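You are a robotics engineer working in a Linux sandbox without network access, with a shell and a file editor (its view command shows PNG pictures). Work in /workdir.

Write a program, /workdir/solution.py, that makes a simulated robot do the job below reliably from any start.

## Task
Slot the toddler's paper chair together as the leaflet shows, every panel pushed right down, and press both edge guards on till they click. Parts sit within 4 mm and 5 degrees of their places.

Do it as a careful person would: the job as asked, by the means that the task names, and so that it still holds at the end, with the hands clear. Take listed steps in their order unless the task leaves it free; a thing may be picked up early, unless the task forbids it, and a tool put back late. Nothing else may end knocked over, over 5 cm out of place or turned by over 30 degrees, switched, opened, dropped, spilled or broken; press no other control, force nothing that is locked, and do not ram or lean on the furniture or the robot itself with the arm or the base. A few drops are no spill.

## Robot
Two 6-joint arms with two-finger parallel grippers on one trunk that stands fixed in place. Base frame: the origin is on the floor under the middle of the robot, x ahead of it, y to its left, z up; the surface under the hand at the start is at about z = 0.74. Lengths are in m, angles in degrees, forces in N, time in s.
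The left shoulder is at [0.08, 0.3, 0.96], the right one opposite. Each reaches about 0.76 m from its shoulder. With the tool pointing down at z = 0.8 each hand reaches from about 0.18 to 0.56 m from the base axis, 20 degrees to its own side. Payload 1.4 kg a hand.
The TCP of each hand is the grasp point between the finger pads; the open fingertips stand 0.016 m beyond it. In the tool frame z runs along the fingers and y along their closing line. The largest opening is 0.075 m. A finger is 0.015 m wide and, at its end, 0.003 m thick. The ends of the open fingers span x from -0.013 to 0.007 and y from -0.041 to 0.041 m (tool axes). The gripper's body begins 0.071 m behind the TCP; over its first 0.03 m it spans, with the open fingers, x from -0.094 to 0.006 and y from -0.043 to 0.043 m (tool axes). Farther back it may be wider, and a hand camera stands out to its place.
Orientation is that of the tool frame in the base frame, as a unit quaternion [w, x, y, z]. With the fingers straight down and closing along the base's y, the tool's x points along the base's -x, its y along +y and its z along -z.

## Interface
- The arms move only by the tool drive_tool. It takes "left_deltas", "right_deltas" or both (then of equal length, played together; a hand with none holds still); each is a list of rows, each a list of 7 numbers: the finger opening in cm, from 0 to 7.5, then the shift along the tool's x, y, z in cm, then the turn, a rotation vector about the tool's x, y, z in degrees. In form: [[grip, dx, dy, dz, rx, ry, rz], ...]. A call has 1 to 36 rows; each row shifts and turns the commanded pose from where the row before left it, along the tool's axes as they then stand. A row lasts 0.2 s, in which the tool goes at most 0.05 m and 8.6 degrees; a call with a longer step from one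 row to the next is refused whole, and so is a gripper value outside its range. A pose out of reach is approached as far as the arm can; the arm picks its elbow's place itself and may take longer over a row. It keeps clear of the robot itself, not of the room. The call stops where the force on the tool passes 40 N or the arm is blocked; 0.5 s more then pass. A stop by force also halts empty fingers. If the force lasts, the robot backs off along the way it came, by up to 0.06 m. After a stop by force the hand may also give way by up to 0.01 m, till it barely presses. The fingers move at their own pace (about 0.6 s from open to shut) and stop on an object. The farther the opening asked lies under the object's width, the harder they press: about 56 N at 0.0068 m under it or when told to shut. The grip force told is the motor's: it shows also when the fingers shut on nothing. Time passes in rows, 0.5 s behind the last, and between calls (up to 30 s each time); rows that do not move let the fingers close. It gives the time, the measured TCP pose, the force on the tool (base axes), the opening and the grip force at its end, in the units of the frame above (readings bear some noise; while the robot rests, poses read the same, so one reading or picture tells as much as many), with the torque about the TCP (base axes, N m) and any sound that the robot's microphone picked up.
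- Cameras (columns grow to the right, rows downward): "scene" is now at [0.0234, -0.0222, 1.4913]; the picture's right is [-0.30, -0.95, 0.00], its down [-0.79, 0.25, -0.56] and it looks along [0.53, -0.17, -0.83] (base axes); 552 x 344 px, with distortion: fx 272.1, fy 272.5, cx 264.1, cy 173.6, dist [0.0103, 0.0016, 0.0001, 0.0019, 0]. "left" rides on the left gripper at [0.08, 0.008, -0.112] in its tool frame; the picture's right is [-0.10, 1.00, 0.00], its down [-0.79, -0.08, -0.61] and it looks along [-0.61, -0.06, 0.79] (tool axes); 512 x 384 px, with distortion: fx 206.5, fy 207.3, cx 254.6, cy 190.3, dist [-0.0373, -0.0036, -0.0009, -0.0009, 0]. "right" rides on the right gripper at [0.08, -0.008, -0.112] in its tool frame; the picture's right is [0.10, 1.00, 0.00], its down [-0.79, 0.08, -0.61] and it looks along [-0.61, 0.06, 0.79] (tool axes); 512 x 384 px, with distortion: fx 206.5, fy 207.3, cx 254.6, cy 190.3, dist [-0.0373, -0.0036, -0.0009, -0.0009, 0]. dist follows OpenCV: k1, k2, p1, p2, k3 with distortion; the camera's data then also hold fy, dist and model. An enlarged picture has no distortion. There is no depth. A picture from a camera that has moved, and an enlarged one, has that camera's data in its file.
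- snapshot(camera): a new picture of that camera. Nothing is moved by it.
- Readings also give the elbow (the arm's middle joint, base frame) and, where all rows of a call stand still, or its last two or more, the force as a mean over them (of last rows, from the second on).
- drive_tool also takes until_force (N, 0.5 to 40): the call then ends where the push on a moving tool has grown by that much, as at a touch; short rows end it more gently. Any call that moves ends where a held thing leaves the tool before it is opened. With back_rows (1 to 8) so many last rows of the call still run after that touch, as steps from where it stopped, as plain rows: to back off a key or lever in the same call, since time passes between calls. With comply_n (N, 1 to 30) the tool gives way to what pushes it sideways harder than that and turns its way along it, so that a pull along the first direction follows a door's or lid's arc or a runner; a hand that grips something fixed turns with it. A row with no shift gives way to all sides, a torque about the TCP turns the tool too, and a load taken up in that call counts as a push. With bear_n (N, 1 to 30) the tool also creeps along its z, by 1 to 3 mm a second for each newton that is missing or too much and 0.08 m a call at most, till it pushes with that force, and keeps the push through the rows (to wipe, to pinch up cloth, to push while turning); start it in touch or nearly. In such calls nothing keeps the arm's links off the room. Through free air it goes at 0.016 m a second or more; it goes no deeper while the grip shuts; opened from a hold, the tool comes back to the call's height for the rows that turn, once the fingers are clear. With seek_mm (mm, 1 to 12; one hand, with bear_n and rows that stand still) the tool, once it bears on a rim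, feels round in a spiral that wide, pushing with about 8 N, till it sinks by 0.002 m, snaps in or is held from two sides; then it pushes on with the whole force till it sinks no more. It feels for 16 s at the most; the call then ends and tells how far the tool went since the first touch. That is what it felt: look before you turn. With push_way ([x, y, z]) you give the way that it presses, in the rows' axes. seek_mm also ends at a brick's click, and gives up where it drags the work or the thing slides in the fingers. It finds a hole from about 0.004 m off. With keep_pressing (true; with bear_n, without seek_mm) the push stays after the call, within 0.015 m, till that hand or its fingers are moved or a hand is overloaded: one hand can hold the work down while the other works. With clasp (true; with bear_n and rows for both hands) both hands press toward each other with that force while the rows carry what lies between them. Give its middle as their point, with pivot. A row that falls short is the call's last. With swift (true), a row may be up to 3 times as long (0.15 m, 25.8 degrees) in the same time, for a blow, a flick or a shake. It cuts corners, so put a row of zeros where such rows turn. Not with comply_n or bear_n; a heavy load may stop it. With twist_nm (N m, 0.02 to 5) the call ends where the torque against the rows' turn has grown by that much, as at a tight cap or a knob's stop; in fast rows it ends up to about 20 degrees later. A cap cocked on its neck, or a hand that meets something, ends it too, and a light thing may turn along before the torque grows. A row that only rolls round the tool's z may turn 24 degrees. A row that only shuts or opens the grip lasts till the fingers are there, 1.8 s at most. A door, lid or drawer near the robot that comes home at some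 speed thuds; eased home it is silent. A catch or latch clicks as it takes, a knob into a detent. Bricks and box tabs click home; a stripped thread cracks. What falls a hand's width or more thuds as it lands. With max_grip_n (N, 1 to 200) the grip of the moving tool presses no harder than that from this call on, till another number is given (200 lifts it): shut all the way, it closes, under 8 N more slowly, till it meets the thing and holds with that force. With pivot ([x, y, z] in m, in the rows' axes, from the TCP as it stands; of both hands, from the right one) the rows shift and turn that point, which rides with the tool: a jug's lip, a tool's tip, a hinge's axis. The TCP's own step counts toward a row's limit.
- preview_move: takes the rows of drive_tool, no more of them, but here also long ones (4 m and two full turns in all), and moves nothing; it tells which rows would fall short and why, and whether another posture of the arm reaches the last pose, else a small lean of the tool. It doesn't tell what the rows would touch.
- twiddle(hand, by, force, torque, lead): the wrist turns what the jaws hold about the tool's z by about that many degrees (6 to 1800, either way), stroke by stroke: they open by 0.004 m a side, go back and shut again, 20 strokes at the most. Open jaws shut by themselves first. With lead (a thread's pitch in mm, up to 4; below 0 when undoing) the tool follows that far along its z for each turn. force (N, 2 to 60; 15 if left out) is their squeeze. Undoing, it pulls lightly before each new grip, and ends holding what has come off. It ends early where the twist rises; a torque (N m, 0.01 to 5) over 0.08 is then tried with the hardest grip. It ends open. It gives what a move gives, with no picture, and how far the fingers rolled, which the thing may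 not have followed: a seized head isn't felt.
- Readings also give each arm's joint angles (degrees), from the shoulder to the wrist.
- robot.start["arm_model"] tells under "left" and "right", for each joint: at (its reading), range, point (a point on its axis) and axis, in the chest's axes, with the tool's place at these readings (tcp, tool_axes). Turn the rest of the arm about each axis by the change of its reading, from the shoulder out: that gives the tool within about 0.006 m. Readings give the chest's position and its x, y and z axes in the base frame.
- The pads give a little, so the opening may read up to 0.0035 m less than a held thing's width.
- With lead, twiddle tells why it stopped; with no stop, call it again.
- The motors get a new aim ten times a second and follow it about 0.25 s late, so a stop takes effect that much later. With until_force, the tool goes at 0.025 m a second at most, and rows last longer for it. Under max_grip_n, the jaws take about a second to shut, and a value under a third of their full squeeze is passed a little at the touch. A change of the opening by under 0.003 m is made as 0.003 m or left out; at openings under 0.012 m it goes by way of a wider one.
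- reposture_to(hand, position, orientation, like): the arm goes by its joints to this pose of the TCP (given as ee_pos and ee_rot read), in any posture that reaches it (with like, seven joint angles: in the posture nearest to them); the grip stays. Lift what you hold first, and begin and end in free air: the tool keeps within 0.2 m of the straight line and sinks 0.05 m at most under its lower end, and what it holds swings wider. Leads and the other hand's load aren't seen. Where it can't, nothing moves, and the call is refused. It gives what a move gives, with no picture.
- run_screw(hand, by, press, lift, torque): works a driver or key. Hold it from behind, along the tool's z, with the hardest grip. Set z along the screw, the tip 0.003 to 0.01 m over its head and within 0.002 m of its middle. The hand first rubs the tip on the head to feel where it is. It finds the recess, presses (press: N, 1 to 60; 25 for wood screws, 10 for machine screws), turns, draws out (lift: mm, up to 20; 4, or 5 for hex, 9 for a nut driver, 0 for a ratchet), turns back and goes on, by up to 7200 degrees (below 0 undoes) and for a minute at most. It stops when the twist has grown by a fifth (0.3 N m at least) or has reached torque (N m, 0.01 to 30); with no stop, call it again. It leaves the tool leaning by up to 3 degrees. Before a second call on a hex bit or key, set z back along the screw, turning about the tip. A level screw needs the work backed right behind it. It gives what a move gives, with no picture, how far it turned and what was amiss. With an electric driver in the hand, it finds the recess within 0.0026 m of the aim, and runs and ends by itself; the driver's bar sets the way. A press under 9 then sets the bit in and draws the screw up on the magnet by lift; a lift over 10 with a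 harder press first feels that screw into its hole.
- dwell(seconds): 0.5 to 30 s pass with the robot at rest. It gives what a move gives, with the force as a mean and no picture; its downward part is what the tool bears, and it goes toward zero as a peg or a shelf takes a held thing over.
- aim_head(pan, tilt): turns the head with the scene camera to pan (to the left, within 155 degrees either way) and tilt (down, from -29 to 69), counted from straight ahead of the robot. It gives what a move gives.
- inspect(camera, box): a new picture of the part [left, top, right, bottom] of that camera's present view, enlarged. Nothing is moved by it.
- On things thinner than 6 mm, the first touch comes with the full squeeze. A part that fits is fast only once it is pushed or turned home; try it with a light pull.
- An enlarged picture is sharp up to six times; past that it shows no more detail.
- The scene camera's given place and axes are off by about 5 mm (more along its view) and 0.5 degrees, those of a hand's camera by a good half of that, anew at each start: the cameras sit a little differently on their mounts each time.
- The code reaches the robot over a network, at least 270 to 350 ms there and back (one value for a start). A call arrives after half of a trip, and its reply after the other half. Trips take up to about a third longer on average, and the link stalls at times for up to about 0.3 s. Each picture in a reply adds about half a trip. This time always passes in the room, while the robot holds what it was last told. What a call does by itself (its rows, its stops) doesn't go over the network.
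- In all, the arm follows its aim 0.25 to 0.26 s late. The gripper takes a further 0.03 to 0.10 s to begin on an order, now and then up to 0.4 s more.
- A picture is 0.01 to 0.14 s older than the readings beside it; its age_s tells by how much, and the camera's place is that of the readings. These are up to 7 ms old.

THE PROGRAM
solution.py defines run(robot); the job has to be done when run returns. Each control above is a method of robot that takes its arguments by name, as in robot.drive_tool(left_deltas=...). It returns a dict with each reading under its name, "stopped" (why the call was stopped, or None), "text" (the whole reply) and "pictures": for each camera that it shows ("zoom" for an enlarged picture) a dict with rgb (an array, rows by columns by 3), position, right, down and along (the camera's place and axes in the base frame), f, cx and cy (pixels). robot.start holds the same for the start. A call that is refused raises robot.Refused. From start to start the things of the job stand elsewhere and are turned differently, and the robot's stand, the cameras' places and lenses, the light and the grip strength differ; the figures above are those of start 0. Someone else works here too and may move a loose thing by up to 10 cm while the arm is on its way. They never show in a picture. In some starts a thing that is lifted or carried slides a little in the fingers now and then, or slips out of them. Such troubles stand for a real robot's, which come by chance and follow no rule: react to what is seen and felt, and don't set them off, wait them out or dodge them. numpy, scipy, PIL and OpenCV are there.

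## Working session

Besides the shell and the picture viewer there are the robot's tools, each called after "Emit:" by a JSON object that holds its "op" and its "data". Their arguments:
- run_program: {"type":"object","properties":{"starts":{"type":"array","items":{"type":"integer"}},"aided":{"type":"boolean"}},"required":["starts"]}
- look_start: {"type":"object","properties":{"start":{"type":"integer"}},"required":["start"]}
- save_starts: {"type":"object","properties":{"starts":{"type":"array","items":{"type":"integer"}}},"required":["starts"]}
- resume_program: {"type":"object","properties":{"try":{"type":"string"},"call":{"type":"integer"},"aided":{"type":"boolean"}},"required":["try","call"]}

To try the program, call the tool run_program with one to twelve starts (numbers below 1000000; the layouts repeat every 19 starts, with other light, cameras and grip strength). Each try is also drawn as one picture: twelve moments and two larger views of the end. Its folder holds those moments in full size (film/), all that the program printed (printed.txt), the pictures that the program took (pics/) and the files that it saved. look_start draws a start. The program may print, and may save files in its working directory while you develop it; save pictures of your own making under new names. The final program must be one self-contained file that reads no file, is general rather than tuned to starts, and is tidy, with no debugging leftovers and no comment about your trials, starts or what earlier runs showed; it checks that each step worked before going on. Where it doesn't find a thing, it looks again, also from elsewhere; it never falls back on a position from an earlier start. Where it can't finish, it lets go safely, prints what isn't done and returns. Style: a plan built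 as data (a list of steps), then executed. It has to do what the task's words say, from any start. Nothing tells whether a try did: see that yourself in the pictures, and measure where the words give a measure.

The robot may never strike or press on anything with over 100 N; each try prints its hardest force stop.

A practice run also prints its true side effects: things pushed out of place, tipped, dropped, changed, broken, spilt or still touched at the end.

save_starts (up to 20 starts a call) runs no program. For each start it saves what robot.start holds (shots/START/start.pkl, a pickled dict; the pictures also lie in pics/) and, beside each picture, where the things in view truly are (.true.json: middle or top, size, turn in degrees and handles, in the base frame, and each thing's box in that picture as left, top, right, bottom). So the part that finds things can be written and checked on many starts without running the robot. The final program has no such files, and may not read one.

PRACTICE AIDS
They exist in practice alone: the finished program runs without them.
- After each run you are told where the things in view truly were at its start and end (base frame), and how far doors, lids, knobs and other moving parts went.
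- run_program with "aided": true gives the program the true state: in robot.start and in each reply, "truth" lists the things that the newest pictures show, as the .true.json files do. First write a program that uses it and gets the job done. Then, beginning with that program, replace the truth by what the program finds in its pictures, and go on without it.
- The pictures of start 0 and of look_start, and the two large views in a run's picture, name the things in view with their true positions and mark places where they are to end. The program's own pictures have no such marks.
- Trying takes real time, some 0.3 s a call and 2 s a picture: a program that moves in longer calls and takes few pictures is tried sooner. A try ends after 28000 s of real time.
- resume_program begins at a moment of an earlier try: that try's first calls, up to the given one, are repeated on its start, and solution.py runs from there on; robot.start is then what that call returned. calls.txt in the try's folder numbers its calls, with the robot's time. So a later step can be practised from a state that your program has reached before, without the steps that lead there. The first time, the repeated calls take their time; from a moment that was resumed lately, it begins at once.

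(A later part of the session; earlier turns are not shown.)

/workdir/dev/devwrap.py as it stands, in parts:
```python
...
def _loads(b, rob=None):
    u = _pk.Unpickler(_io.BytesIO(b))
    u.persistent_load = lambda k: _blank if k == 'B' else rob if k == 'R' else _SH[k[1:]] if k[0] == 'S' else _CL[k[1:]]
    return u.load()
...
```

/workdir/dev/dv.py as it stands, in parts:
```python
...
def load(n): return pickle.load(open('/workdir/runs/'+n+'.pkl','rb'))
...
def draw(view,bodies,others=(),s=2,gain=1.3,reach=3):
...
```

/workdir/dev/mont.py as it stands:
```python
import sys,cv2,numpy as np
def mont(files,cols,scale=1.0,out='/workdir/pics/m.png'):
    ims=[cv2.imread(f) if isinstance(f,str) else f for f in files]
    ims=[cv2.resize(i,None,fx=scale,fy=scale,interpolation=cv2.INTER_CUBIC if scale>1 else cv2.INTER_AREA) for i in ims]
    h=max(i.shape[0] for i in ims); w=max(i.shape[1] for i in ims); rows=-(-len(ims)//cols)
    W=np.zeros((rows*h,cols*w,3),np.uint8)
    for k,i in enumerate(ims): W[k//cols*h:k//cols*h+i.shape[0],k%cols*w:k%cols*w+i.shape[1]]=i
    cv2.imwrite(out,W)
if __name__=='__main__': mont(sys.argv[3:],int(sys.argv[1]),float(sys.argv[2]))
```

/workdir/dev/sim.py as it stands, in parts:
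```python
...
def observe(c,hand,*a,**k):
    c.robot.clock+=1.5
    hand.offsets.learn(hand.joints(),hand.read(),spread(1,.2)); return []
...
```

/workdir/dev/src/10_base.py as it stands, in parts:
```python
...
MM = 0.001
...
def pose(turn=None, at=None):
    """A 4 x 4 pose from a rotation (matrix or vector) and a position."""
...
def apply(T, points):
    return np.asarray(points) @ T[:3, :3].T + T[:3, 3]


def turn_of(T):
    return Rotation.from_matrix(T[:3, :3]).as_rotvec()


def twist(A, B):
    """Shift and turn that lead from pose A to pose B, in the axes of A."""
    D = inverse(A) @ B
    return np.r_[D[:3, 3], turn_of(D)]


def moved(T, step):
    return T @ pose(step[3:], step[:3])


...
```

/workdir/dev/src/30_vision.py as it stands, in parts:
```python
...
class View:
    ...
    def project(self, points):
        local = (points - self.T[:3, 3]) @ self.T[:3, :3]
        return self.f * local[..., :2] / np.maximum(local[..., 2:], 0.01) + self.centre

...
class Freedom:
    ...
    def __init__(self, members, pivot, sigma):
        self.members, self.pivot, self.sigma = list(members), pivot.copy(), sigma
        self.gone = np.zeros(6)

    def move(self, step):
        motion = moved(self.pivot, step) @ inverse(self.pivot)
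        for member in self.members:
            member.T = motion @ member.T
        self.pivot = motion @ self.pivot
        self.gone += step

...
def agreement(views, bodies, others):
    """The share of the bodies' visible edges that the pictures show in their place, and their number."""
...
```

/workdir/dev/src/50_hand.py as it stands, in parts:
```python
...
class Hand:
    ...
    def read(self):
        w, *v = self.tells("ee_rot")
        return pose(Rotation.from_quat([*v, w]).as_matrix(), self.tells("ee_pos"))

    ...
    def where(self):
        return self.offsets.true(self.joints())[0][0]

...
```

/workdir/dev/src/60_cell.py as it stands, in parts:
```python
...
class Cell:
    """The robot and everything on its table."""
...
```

Emit:
{"op": "run_program", "data": {"starts": [8,12,3,11], "aided": true}}

```text
start 8: the program ran to its end; ended at 25 s after 19 calls; force stops 0; side effects: none; picture: runs/009_start8/film.png
truly, at the start (base frame, m): toddler chair frame middle [0.421, 0.05, 0.912], turned -86.0 degrees; slotted cross bar middle [0.384, 0.282, 0.794], turned 2.0 degrees; slotted cross bar middle [0.385, 0.248, 0.794], turned 2.0 degrees; seat rib middle [0.419, 0.386, 0.784], turned 2.0 degrees; seat rib middle [0.421, 0.352, 0.784], turned 2.0 degrees; seat rib middle [0.422, 0.318, 0.784], turned 2.0 degrees; back slat middle [0.376, 0.452, 0.775], turned 2.0 degrees; back slat middle [0.378, 0.418, 0.775], turned 2.0 degrees; back slat middle [0.375, 0.486, 0.775], turned 2.0 degrees; seat channel middle [0.391, -0.141, 0.775], turned 3.0 degrees; seat channel middle [0.395, -0.213, 0.775], turned 3.0 degrees; seat channel middle [0.399, -0.285, 0.775], turned 3.0 degrees; seat channel middle [0.403, -0.357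, 0.775], turned 3.0 degrees; edge guard middle [0.26, 0.375, 0.757], turned -88.0 degrees; edge guard middle [0.262, 0.327, 0.757], turned -88.0 degrees; seat board middle [0.397, -0.249, 0.744], turned -87.0 degrees
truly, at the end (base frame, m): toddler chair frame middle [0.421, 0.05, 0.912], turned -86.0 degrees; slotted cross bar middle [0.384, 0.282, 0.794], turned 2.0 degrees; slotted cross bar middle [0.385, 0.248, 0.794], turned 2.0 degrees; seat rib middle [0.419, 0.386, 0.784], turned 2.0 degrees; seat rib middle [0.421, 0.352, 0.784], turned 2.0 degrees; seat rib middle [0.422, 0.318, 0.784], turned 2.0 degrees; back slat middle [0.376, 0.452, 0.775], turned 2.0 degrees; back slat middle [0.378, 0.418, 0.775], turned 2.0 degrees; back slat middle [0.375, 0.486, 0.775], turned 2.0 degrees; seat channel middle [0.391, -0.141, 0.775], turned 3.0 degrees; seat channel middle [0.395, -0.213, 0.775], turned 3.0 degrees; seat channel middle [0.399, -0.285, 0.775], turned 3.0 degrees; seat channel middle [0.403, -0.357, 0.775], turned 3.0 degrees; edge guard middle [0.26, 0.375, 0.757], turned -88.0 degrees; edge guard middle [0.262, 0.327, 0.757], turned -88.0 degrees; panel stand middle [0.38, 0.367, 0.752], turned -88.0 degrees
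frame [0.4211 0.0486 0.74  ] 4.4 fix 0.1 -1.5 -3.1 -0.1 -0.1 0.1
rear bar
_above(cell, part, grip)
    ~~~~~~~~~~~~~~~^^^^^^^^^^^^^^^^^^
  File "solution.py", line 1111, in take_from_above
    close_in(cell, hand, lambda: raised(part.T @ grip, 0.04), part.corners, [(part, kind.loose)], 6 * MM)
    ~~~~~~~~^^^^^^^^^^^^^^^^^^^^^^^^^^^^^^^^^^^^^^^^^^^^^^^^^^^^^^^^^^^^^^^^^^^^^^^^^^^^^^^^^^^^^^^^^^^^^
  File "solution.py", line 1093, in close_in
    views = cell.observe(hand, points(), loose)
  File "solution.py", line 1236, in _observe
    return _observe0(s, hand, *a, **k)
  File "solution.py", line 940, in observe
    raise Trouble(f"the {hand.side} hand's camera does not show what it should")
<run_path>.Trouble: the left hand's camera does not show what it should

start 12: the program ran to its end; ended at 26 s after 18 calls; force stops 0; side effects: none; picture: runs/009_start12/film.png
truly, at the start (base frame, m): toddler chair frame middle [0.414, 0.015, 0.912], turned -99.0 degrees; slotted cross bar middle [0.381, 0.25, 0.794], turned -3.0 degrees; slotted cross bar middle [0.379, 0.216, 0.794], turned -3.0 degrees; seat rib middle [0.426, 0.35, 0.784], turned -3.0 degrees; seat rib middle [0.424, 0.316, 0.784], turned -3.0 degrees; seat rib middle [0.423, 0.282, 0.784], turned -3.0 degrees; back slat middle [0.389, 0.419, 0.775], turned -3.0 degrees; back slat middle [0.387, 0.385, 0.775], turned -3.0 degrees; back slat middle [0.39, 0.453, 0.775], turned -3.0 degrees; seat channel middle [0.346, -0.188, 0.771], turned -6.0 degrees; seat channel middle [0.399, -0.301, 0.775], turned 2.0 degrees; seat channel middle [0.401, -0.373, 0.775], turned 2.0 degrees; seat channel middle [0.403, -0.445, 0.775], turned 2.0 degrees; edge guard middle [0.266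, 0.353, 0.757], turned -93.0 degrees; edge guard middle [0.263, 0.305, 0.757], turned -93.0 degrees; panel stand middle [0.385, 0.334, 0.752], turned -93.0 degrees
truly, at the end (base frame, m): toddler chair frame middle [0.414, 0.015, 0.912], turned -99.0 degrees; slotted cross bar middle [0.381, 0.25, 0.794], turned -3.0 degrees; slotted cross bar middle [0.379, 0.216, 0.794], turned -3.0 degrees; seat rib middle [0.426, 0.35, 0.784], turned -3.0 degrees; seat rib middle [0.424, 0.316, 0.784], turned -3.0 degrees; seat rib middle [0.423, 0.282, 0.784], turned -3.0 degrees; back slat middle [0.389, 0.419, 0.775], turned -3.0 degrees; back slat middle [0.387, 0.385, 0.775], turned -3.0 degrees; back slat middle [0.39, 0.453, 0.775], turned -3.0 degrees; seat channel middle [0.346, -0.188, 0.771], turned -6.0 degrees; seat channel middle [0.399, -0.301, 0.775], turned 2.0 degrees; seat channel middle [0.401, -0.373, 0.775], turned 2.0 degrees; seat channel middle [0.403, -0.445, 0.775], turned 2.0 degrees; edge guard middle [0.266, 0.353, 0.757], turned -93.0 degrees; edge guard middle [0.263, 0.305, 0.757], turned -93.0 degrees; panel stand middle [0.385, 0.334, 0.752], turned -93.0 degrees
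frame [0.4077 0.0147 0.74  ] -8.8 fix -0.2 -1.2 0.1 -0.1 0.3 -0.2
rear bar
_above(cell, part, grip)
    ~~~~~~~~~~~~~~~^^^^^^^^^^^^^^^^^^
  File "solution.py", line 1111, in take_from_above
    close_in(cell, hand, lambda: raised(part.T @ grip, 0.04), part.corners, [(part, kind.loose)], 6 * MM)
    ~~~~~~~~^^^^^^^^^^^^^^^^^^^^^^^^^^^^^^^^^^^^^^^^^^^^^^^^^^^^^^^^^^^^^^^^^^^^^^^^^^^^^^^^^^^^^^^^^^^^^
  File "solution.py", line 1093, in close_in
    views = cell.observe(hand, points(), loose)
  File "solution.py", line 1236, in _observe
    return _observe0(s, hand, *a, **k)
  File "solution.py", line 940, in observe
    raise Trouble(f"the {hand.side} hand's camera does not show what it should")
<run_path>.Trouble: the left hand's camera does not show what it should

start 3: the program ran to its end; ended at 49 s after 25 calls; force stops 0; side effects: tc seat0 is still touched; picture: runs/009_start3/film.png
truly, at the start (base frame, m): toddler chair frame middle [0.374, 0.083, 0.912], turned -83.0 degrees; slotted cross bar middle [0.364, 0.33, 0.794], turned -2.0 degrees; slotted cross bar middle [0.363, 0.296, 0.794], turned -2.0 degrees; seat rib middle [0.406, 0.431, 0.784], turned -2.0 degrees; seat rib middle [0.405, 0.397, 0.784], turned -2.0 degrees; seat rib middle [0.404, 0.363, 0.784], turned -2.0 degrees; back slat middle [0.368, 0.5, 0.775], turned -2.0 degrees; back slat middle [0.367, 0.466, 0.775], turned -2.0 degrees; back slat middle [0.369, 0.534, 0.775], turned -2.0 degrees; seat channel middle [0.379, -0.115, 0.775], turned 0.0 degrees; seat channel middle [0.379, -0.187, 0.775], turned 0.0 degrees; seat channel middle [0.379, -0.259, 0.775], turned 0.0 degrees; seat channel middle [0.379, -0.331, 0.775], turned 0.0 degrees; edge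 guard middle [0.236, 0.43, 0.755], turned -98.0 degrees; edge guard middle [0.245, 0.383, 0.757], turned -92.0 degrees; seat board middle [0.379, -0.223, 0.744], turned -90.0 degrees
truly, at the end (base frame, m): toddler chair frame middle [0.395, 0.073, 0.912], turned -75.0 degrees; slotted cross bar middle [0.364, 0.33, 0.794], turned -2.0 degrees; slotted cross bar middle [0.363, 0.296, 0.794], turned -2.0 degrees; seat rib middle [0.406, 0.431, 0.784], turned -2.0 degrees; seat rib middle [0.405, 0.397, 0.784], turned -2.0 degrees; seat rib middle [0.404, 0.363, 0.784], turned -2.0 degrees; back slat middle [0.368, 0.5, 0.775], turned -2.0 degrees; back slat middle [0.367, 0.466, 0.775], turned -2.0 degrees; back slat middle [0.369, 0.534, 0.775], turned -2.0 degrees; seat channel middle [0.431, 0.103, 0.997], turned 106.0 degrees; seat channel middle [0.379, -0.187, 0.775], turned 0.0 degrees; seat channel middle [0.379, -0.259, 0.775], turned 0.0 degrees; edge guard middle [0.236, 0.43, 0.755], turned -98.0 degrees; edge guard middle [0.245, 0.383, 0.757], turned -92.0 degrees; panel stand middle [0.366, 0.415, 0.752], turned -92.0 degrees; seat board middle [0.379, -0.223, 0.744], turned -90.0 degrees
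frame [0.3666 0.0894 0.74  ] 7.6 fix -0.0 2.4 7.0 0.3 -0.1 0.1
channel
  s = (x.conj() * x).real
solution.py:309: RuntimeWarning: invalid value encountered in divide
  ray = ray / length[:, None] + 1e-9
  r = _umath_linalg.det(a, signature=signature)
solution.py:45: RuntimeWarning: overflow encountered in matmul
  return Rotation.from_matrix(T[:3, :3]).as_rotvec()
art.name); slot_in(cell,part,place); _check(cell,str(k))
                      ~~~~~~~^^^^^^^^^^^^^^^^^
  File "solution.py", line 1152, in slot_in
    close_in(cell, hand, lambda: above(kind.stroke + 0.008), lambda: around(cell, part))
    ~~~~~~~~^^^^^^^^^^^^^^^^^^^^^^^^^^^^^^^^^^^^^^^^^^^^^^^^^^^^^^^^^^^^^^^^^^^^^^^^^^^^
  File "solution.py", line 1093, in close_in
    views = cell.observe(hand, points(), loose)
  File "solution.py", line 1236, in _observe
    return _observe0(s, hand, *a, **k)
  File "solution.py", line 940, in observe
    raise Trouble(f"the {hand.side} hand's camera does not show what it should")
<run_path>.Trouble: the right hand's camera does not show what it should

   T hannel [ 43  20 257] 1.0 21;

start 11: the program ran to its end; ended at 47 s after 31 calls; force stops 0; side effects: tc seat0 is still touched; tc frame is still touched; picture: runs/009_start11/film.png
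truly, at the start (base frame, m): toddler chair frame middle [0.492, -0.004, 0.912], turned -87.0 degrees; slotted cross bar middle [0.441, 0.235, 0.794], turned -4.0 degrees; slotted cross bar middle [0.438, 0.201, 0.794], turned -4.0 degrees; seat rib middle [0.487, 0.334, 0.784], turned -4.0 degrees; seat rib middle [0.485, 0.3, 0.784], turned -4.0 degrees; seat rib middle [0.483, 0.266, 0.784], turned -4.0 degrees; back slat middle [0.452, 0.404, 0.775], turned -4.0 degrees; back slat middle [0.449, 0.37, 0.775], turned -4.0 degrees; back slat middle [0.454, 0.438, 0.775], turned -4.0 degrees; seat channel middle [0.459, -0.224, 0.775], turned -1.0 degrees; seat channel middle [0.457, -0.296, 0.775], turned -1.0 degrees; seat channel middle [0.455, -0.368, 0.775], turned -1.0 degrees; seat channel middle [0.454, -0.44, 0.775], turned -1.0 degrees; edge guard middle [0.327, 0.34, 0.757], turned -94.0 degrees; edge guard middle [0.324, 0.292, 0.757], turned -94.0 degrees; panel stand middle [0.446, 0.319, 0.752], turned -94.0 degrees
truly, at the end (base frame, m): toddler chair frame middle [0.401, 0.087, 0.929], turned -94.0 degrees; slotted cross bar middle [0.44, 0.236, 0.794], turned -4.0 degrees; slotted cross bar middle [0.438, 0.206, 0.794], turned -4.0 degrees; seat rib middle [0.487, 0.335, 0.784], turned -4.0 degrees; seat rib middle [0.484, 0.301, 0.784], turned -4.0 degrees; seat rib middle [0.482, 0.268, 0.784], turned -4.0 degrees; back slat middle [0.451, 0.406, 0.775], turned -4.0 degrees; back slat middle [0.449, 0.372, 0.775], turned -4.0 degrees; back slat middle [0.453, 0.44, 0.775], turned -4.0 degrees; seat channel middle [0.564, -0.061, 0.927], turned 75.0 degrees; seat channel middle [0.457, -0.297, 0.775], turned -1.0 degrees; seat channel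 middle [0.455, -0.368, 0.775], turned -1.0 degrees; edge guard middle [0.327, 0.342, 0.757], turned -94.0 degrees; edge guard middle [0.324, 0.294, 0.757], turned -94.0 degrees; seat board middle [0.456, -0.332, 0.744], turned -91.0 degrees; leaflet middle [0.813, -0.379, 0.873], turned -70.0 degrees
frame [ 0.4914 -0.0008  0.74  ] 2.7 fix -0.5 -0.9 0.6 -0.4 0.1 -0.1
channel
                                                    ~~~~~^^^^^^^^^^^^^^^
  File "solution.py", line 51, in twist
    return np.r_[D[:3, 3], turn_of(D)]
                           ~~~~~~~^^^
  File "solution.py", line 45, in turn_of
    return Rotation.from_matrix(T[:3, :3]).as_rotvec()
           ~~~~~~~~~~~~~~~~~~~~^^^^^^^^^^^
  File "scipy/spatial/transform/_rotation.pyx", line 1143, in scipy.spatial.transform._rotation.Rotation.from_matrix
ValueError: Non-positive determinant (left-handed or null coordinate frame) in rotation matrix 0: [[ 9.28379860e-02 -2.76688410e-02  2.74128711e+02]
 [-4.33976706e-02  1.29339648e-02 -1.28143102e+02]
 [ 2.65409968e+02 -7.91010935e+01  7.83693138e+05]].

   T hannel [ 173 -136  187] 169.0 18;
```

```bash
cd /workdir/runs; for s in 8 12 3 11; do echo $s; cat 009_start$s/notes.txt; done; ls 009_start8
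```

```text
8
== checkpoint begin call 6 clock 4.7 07:10:48
obs 9 l hand -0.0 1.1 2.8 -1.3 -0.9 1.0 | hold  | all 0.79/1073 0.86/1145 part 0.00/0 0.00/0 | fr -0.2 -0.0
obs 12 l hand -3.0 -0.6 -2.2 -0.4 -0.2 -0.0 | hold  | all 0.75/952 0.85/570 part 0.87/84 0.90/162 | fr 0.0 -0.0 
obs 18 l hand 0.0 0.0 0.0 0.0 0.0 0.0 | hold  | all 0.18/308 0.27/267 part 0.00/0 0.00/0 | fr -0.2 1.0 
12
== checkpoint begin call 6 clock 4.8 07:10:50
obs 9 l hand 6.9 -3.0 -6.0 0.6 2.5 1.8 | hold  | all 0.77/1185 0.87/1178 part 0.00/0 0.00/0 | fr -0.2 -0.2
obs 12 l hand 6.3 2.4 0.7 -0.5 0.3 0.5 | hold  | all 0.74/976 0.79/552 part 0.73/112 0.89/158 | fr 0.1 0.0 0
obs 17 l hand 0.0 0.0 0.0 0.0 0.0 0.0 | hold  | all 0.31/529 0.26/169 part 0.25/24 0.00/0 | fr 0.2 -0.9 
3
== checkpoint begin call 6 clock 5.0 07:10:51
obs 9 r hand 5.3 2.0 -0.5 1.1 1.4 -1.1 | hold  | all 0.88/548 0.89/670 part 0.00/0 0.00/0 | fr 0.0 -0.1 
obs 12 r hand 3.1 -3.6 0.2 0.2 0.1 -0.6 | hold  | all 0.93/327 0.86/414 part 0.93/56 0.86/70 | fr 0.1 0.1 0
obs 16 r hand 0.0 0.2 -0.6 -0.0 -0.0 0.0 | hold  | all 0.67/367 0.67/227 part 0.93/57 0.79/67 | fr 0.6 1.1 -
obs 24 r hand 0.0 0.0 0.0 0.0 0.0 0.0 | hold 0.0 0.0 0.0 0.0 -0.0 0.0 | all 0.00/0 0.79/73 part 0.95/44 0.93/148 | fr -699.0 -3
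11
== checkpoint begin call 6 clock 4.7 07:10:53
obs 9 r hand -1.8 4.6 -1.0 0.1 -1.8 2.9 | hold  | all 0.86/559 0.91/624 part 0.00/0 0.00/0 | fr 0.0 -0.3 
obs 12 r hand -3.8 0.8 -8.8 0.1 -0.4 0.4 | hold  | all 0.90/396 0.91/375 part 1.00/52 0.97/117 | fr 0.2 -0.1 
obs 19 r hand 1.2 1.3 -0.8 -0.2 0.1 0.0 | hold  | all 0.88/196 0.39/390 part 0.97/39 1.00/11 | fr -0.1 -0.7
calls.txt
ck_begin.pkl
film
film.png
log.pkl
notes.txt
obs009.pkl
obs012.pkl
obs018.pkl
pics
printed.txt
solution.py
```

```bash
cd /workdir/dev; python3 - <<'E'
s=open('src/30_vision.py').read()
s=s.replace('''        self.members, self.pivot, self.sigma = list(members), pivot.copy(), sigma
''','''        self.members, self.pivot, self.sigma = list(members), pose(turn_of(pivot), pivot[:3, 3]), sigma
''')
s=s.replace("        self.pivot = motion @ self.pivot\n","        self.pivot = moved(self.pivot, step)\n")
open('src/30_vision.py','w').write(s)
s=open('dv.py').read()
s+='''
exec(compile(open('/workdir/dev/devwrap.py').read(),'devwrap','exec'))
Cell.observe=_observe0
loads=_loads; tw=_tw
def obs(run,n):
    """cell, hand, views, (args, kwargs) as they were before that fit"""
    return _loads(open('/workdir/runs/%s/obs%03d.pkl'%(run,n),'rb').read())
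def refit(run,n):
    cell,hand,views,(a,k)=obs(run,n); it=iter(views); cell.hand_view=cell.head_view=lambda *a,**k:next(it)
    T0=hand.where()
    try: cell.observe(hand,*a,**k)
    except Trouble as t: print(t)
    print(run,n,tw(twist(T0,hand.where())),[np.round(agreement([v],[b for b in cell.things if b.on is not hand],cell.things),2) for v in views])
    return cell,hand,views
def logs(run):
    f=open('/workdir/runs/%s/log.pkl'%run,'rb'); o=[]
    while True:
        try: o.append(pickle.load(f))
        except EOFError: return o
'''
open('dv.py','w').write(s)
E
cat > t3.py <<'E'
from dv import *
ims=[]
for a in sys.argv[2:]:
    r,n=a.split(':'); t0=time.process_time(); cell,hand,views=refit(r,int(n)); print(round(time.process_time()-t0,1))
    ims+=[draw(v,cell.things,s=float(sys.argv[1])) for v in views]
mont(ims,2 if float(sys.argv[1])>1.1 else 4)
E
python3 t3.py 1.4 009_start8:12 009_start11:12 009_start12:12
```

```text
009_start8 12 -3.0 -0.6 -2.2 -0.4 -0.2 -0.0 [array([  0.76, 952.  ]), array([  0.85, 569.  ])]
0.6
009_start11 12 -3.8 0.8 -8.8 0.1 -0.4 0.4 [array([  0.9, 395. ]), array([  0.91, 375.  ])]
0.5
009_start12 12 6.3 2.4 0.7 -0.5 0.3 0.5 [array([  0.73, 980.  ]), array([  0.79, 551.  ])]
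0.7
```

View /workdir/pics/m.png

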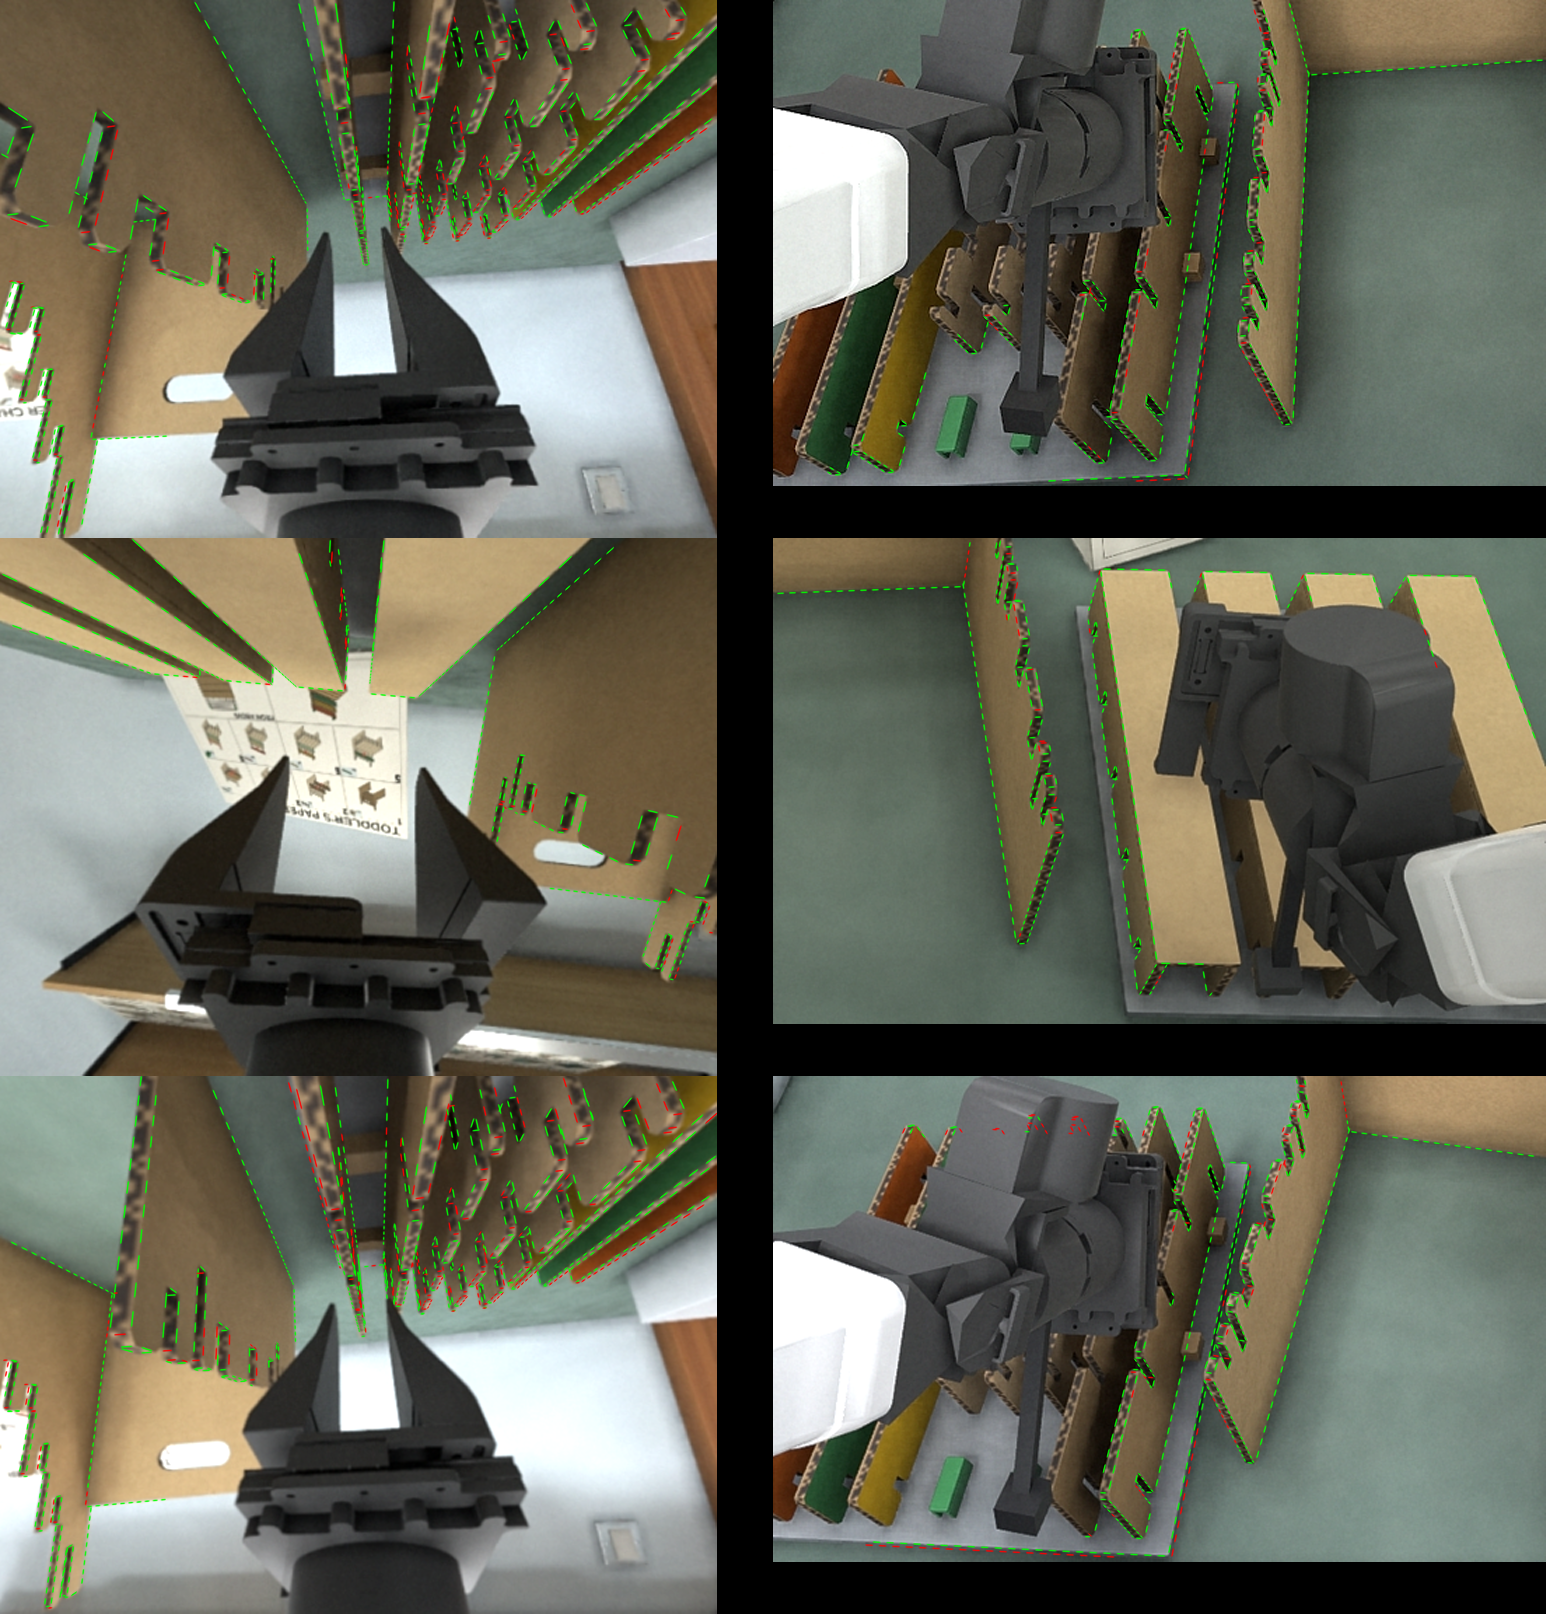

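```bash
cd /workdir/dev; cat > t4.py <<'E'
from dv import *
cell,hand,views=refit('009_start8',9)
ims=[]
def rect(v,T,xs,ys,z,s=2):
    gx,gy=np.meshgrid(np.arange(xs[1],xs[0],-1/s),np.arange(ys[1],ys[0],-1/s),indexing='ij')
    px=v.project(apply(T,np.stack([gx,gy,np.full_like(gx,z)],-1)*MM)).astype('f4')
    im=cv2.remap(np.clip(v.rgb[...,::-1]*1.4,0,255).astype('u1'),px,None,cv2.INTER_CUBIC)
    for x in range(xs[0],xs[1],20): cv2.putText(im,str(x),(0,int((xs[1]-x)*s)+4),0,.4,(0,255,255)); cv2.line(im,(30,int((xs[1]-x)*s)),(45,int((xs[1]-x)*s)),(0,255,255))
    for y in range(ys[0],ys[1],40): cv2.putText(im,str(y),(int((ys[1]-y)*s),12),0,.4,(0,255,255)); cv2.line(im,(int((ys[1]-y)*s),0),(int((ys[1]-y)*s),25),(0,255,255))
    return im
ims=[rect(v,cell.stand.T,(-160,160),(-160,160),25) for v in views]
p=load('008_start4/stand'); ims.append(cv2.resize(p['rgb'][230:340,130:300,::-1],None,fx=3.7,fy=3.7,interpolation=cv2.INTER_CUBIC))
p=load('008_start16/stand'); ims.append(cv2.resize(p['rgb'][200:340,130:320,::-1],None,fx=3.3,fy=3.3,interpolation=cv2.INTER_CUBIC))
mont(ims,2)
E
python3 t4.py
```

```text
009_start8 9 -0.0 1.1 2.8 -1.3 -0.9 1.0 [array([   0.79, 1073.  ]), array([   0.86, 1145.  ])]
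```

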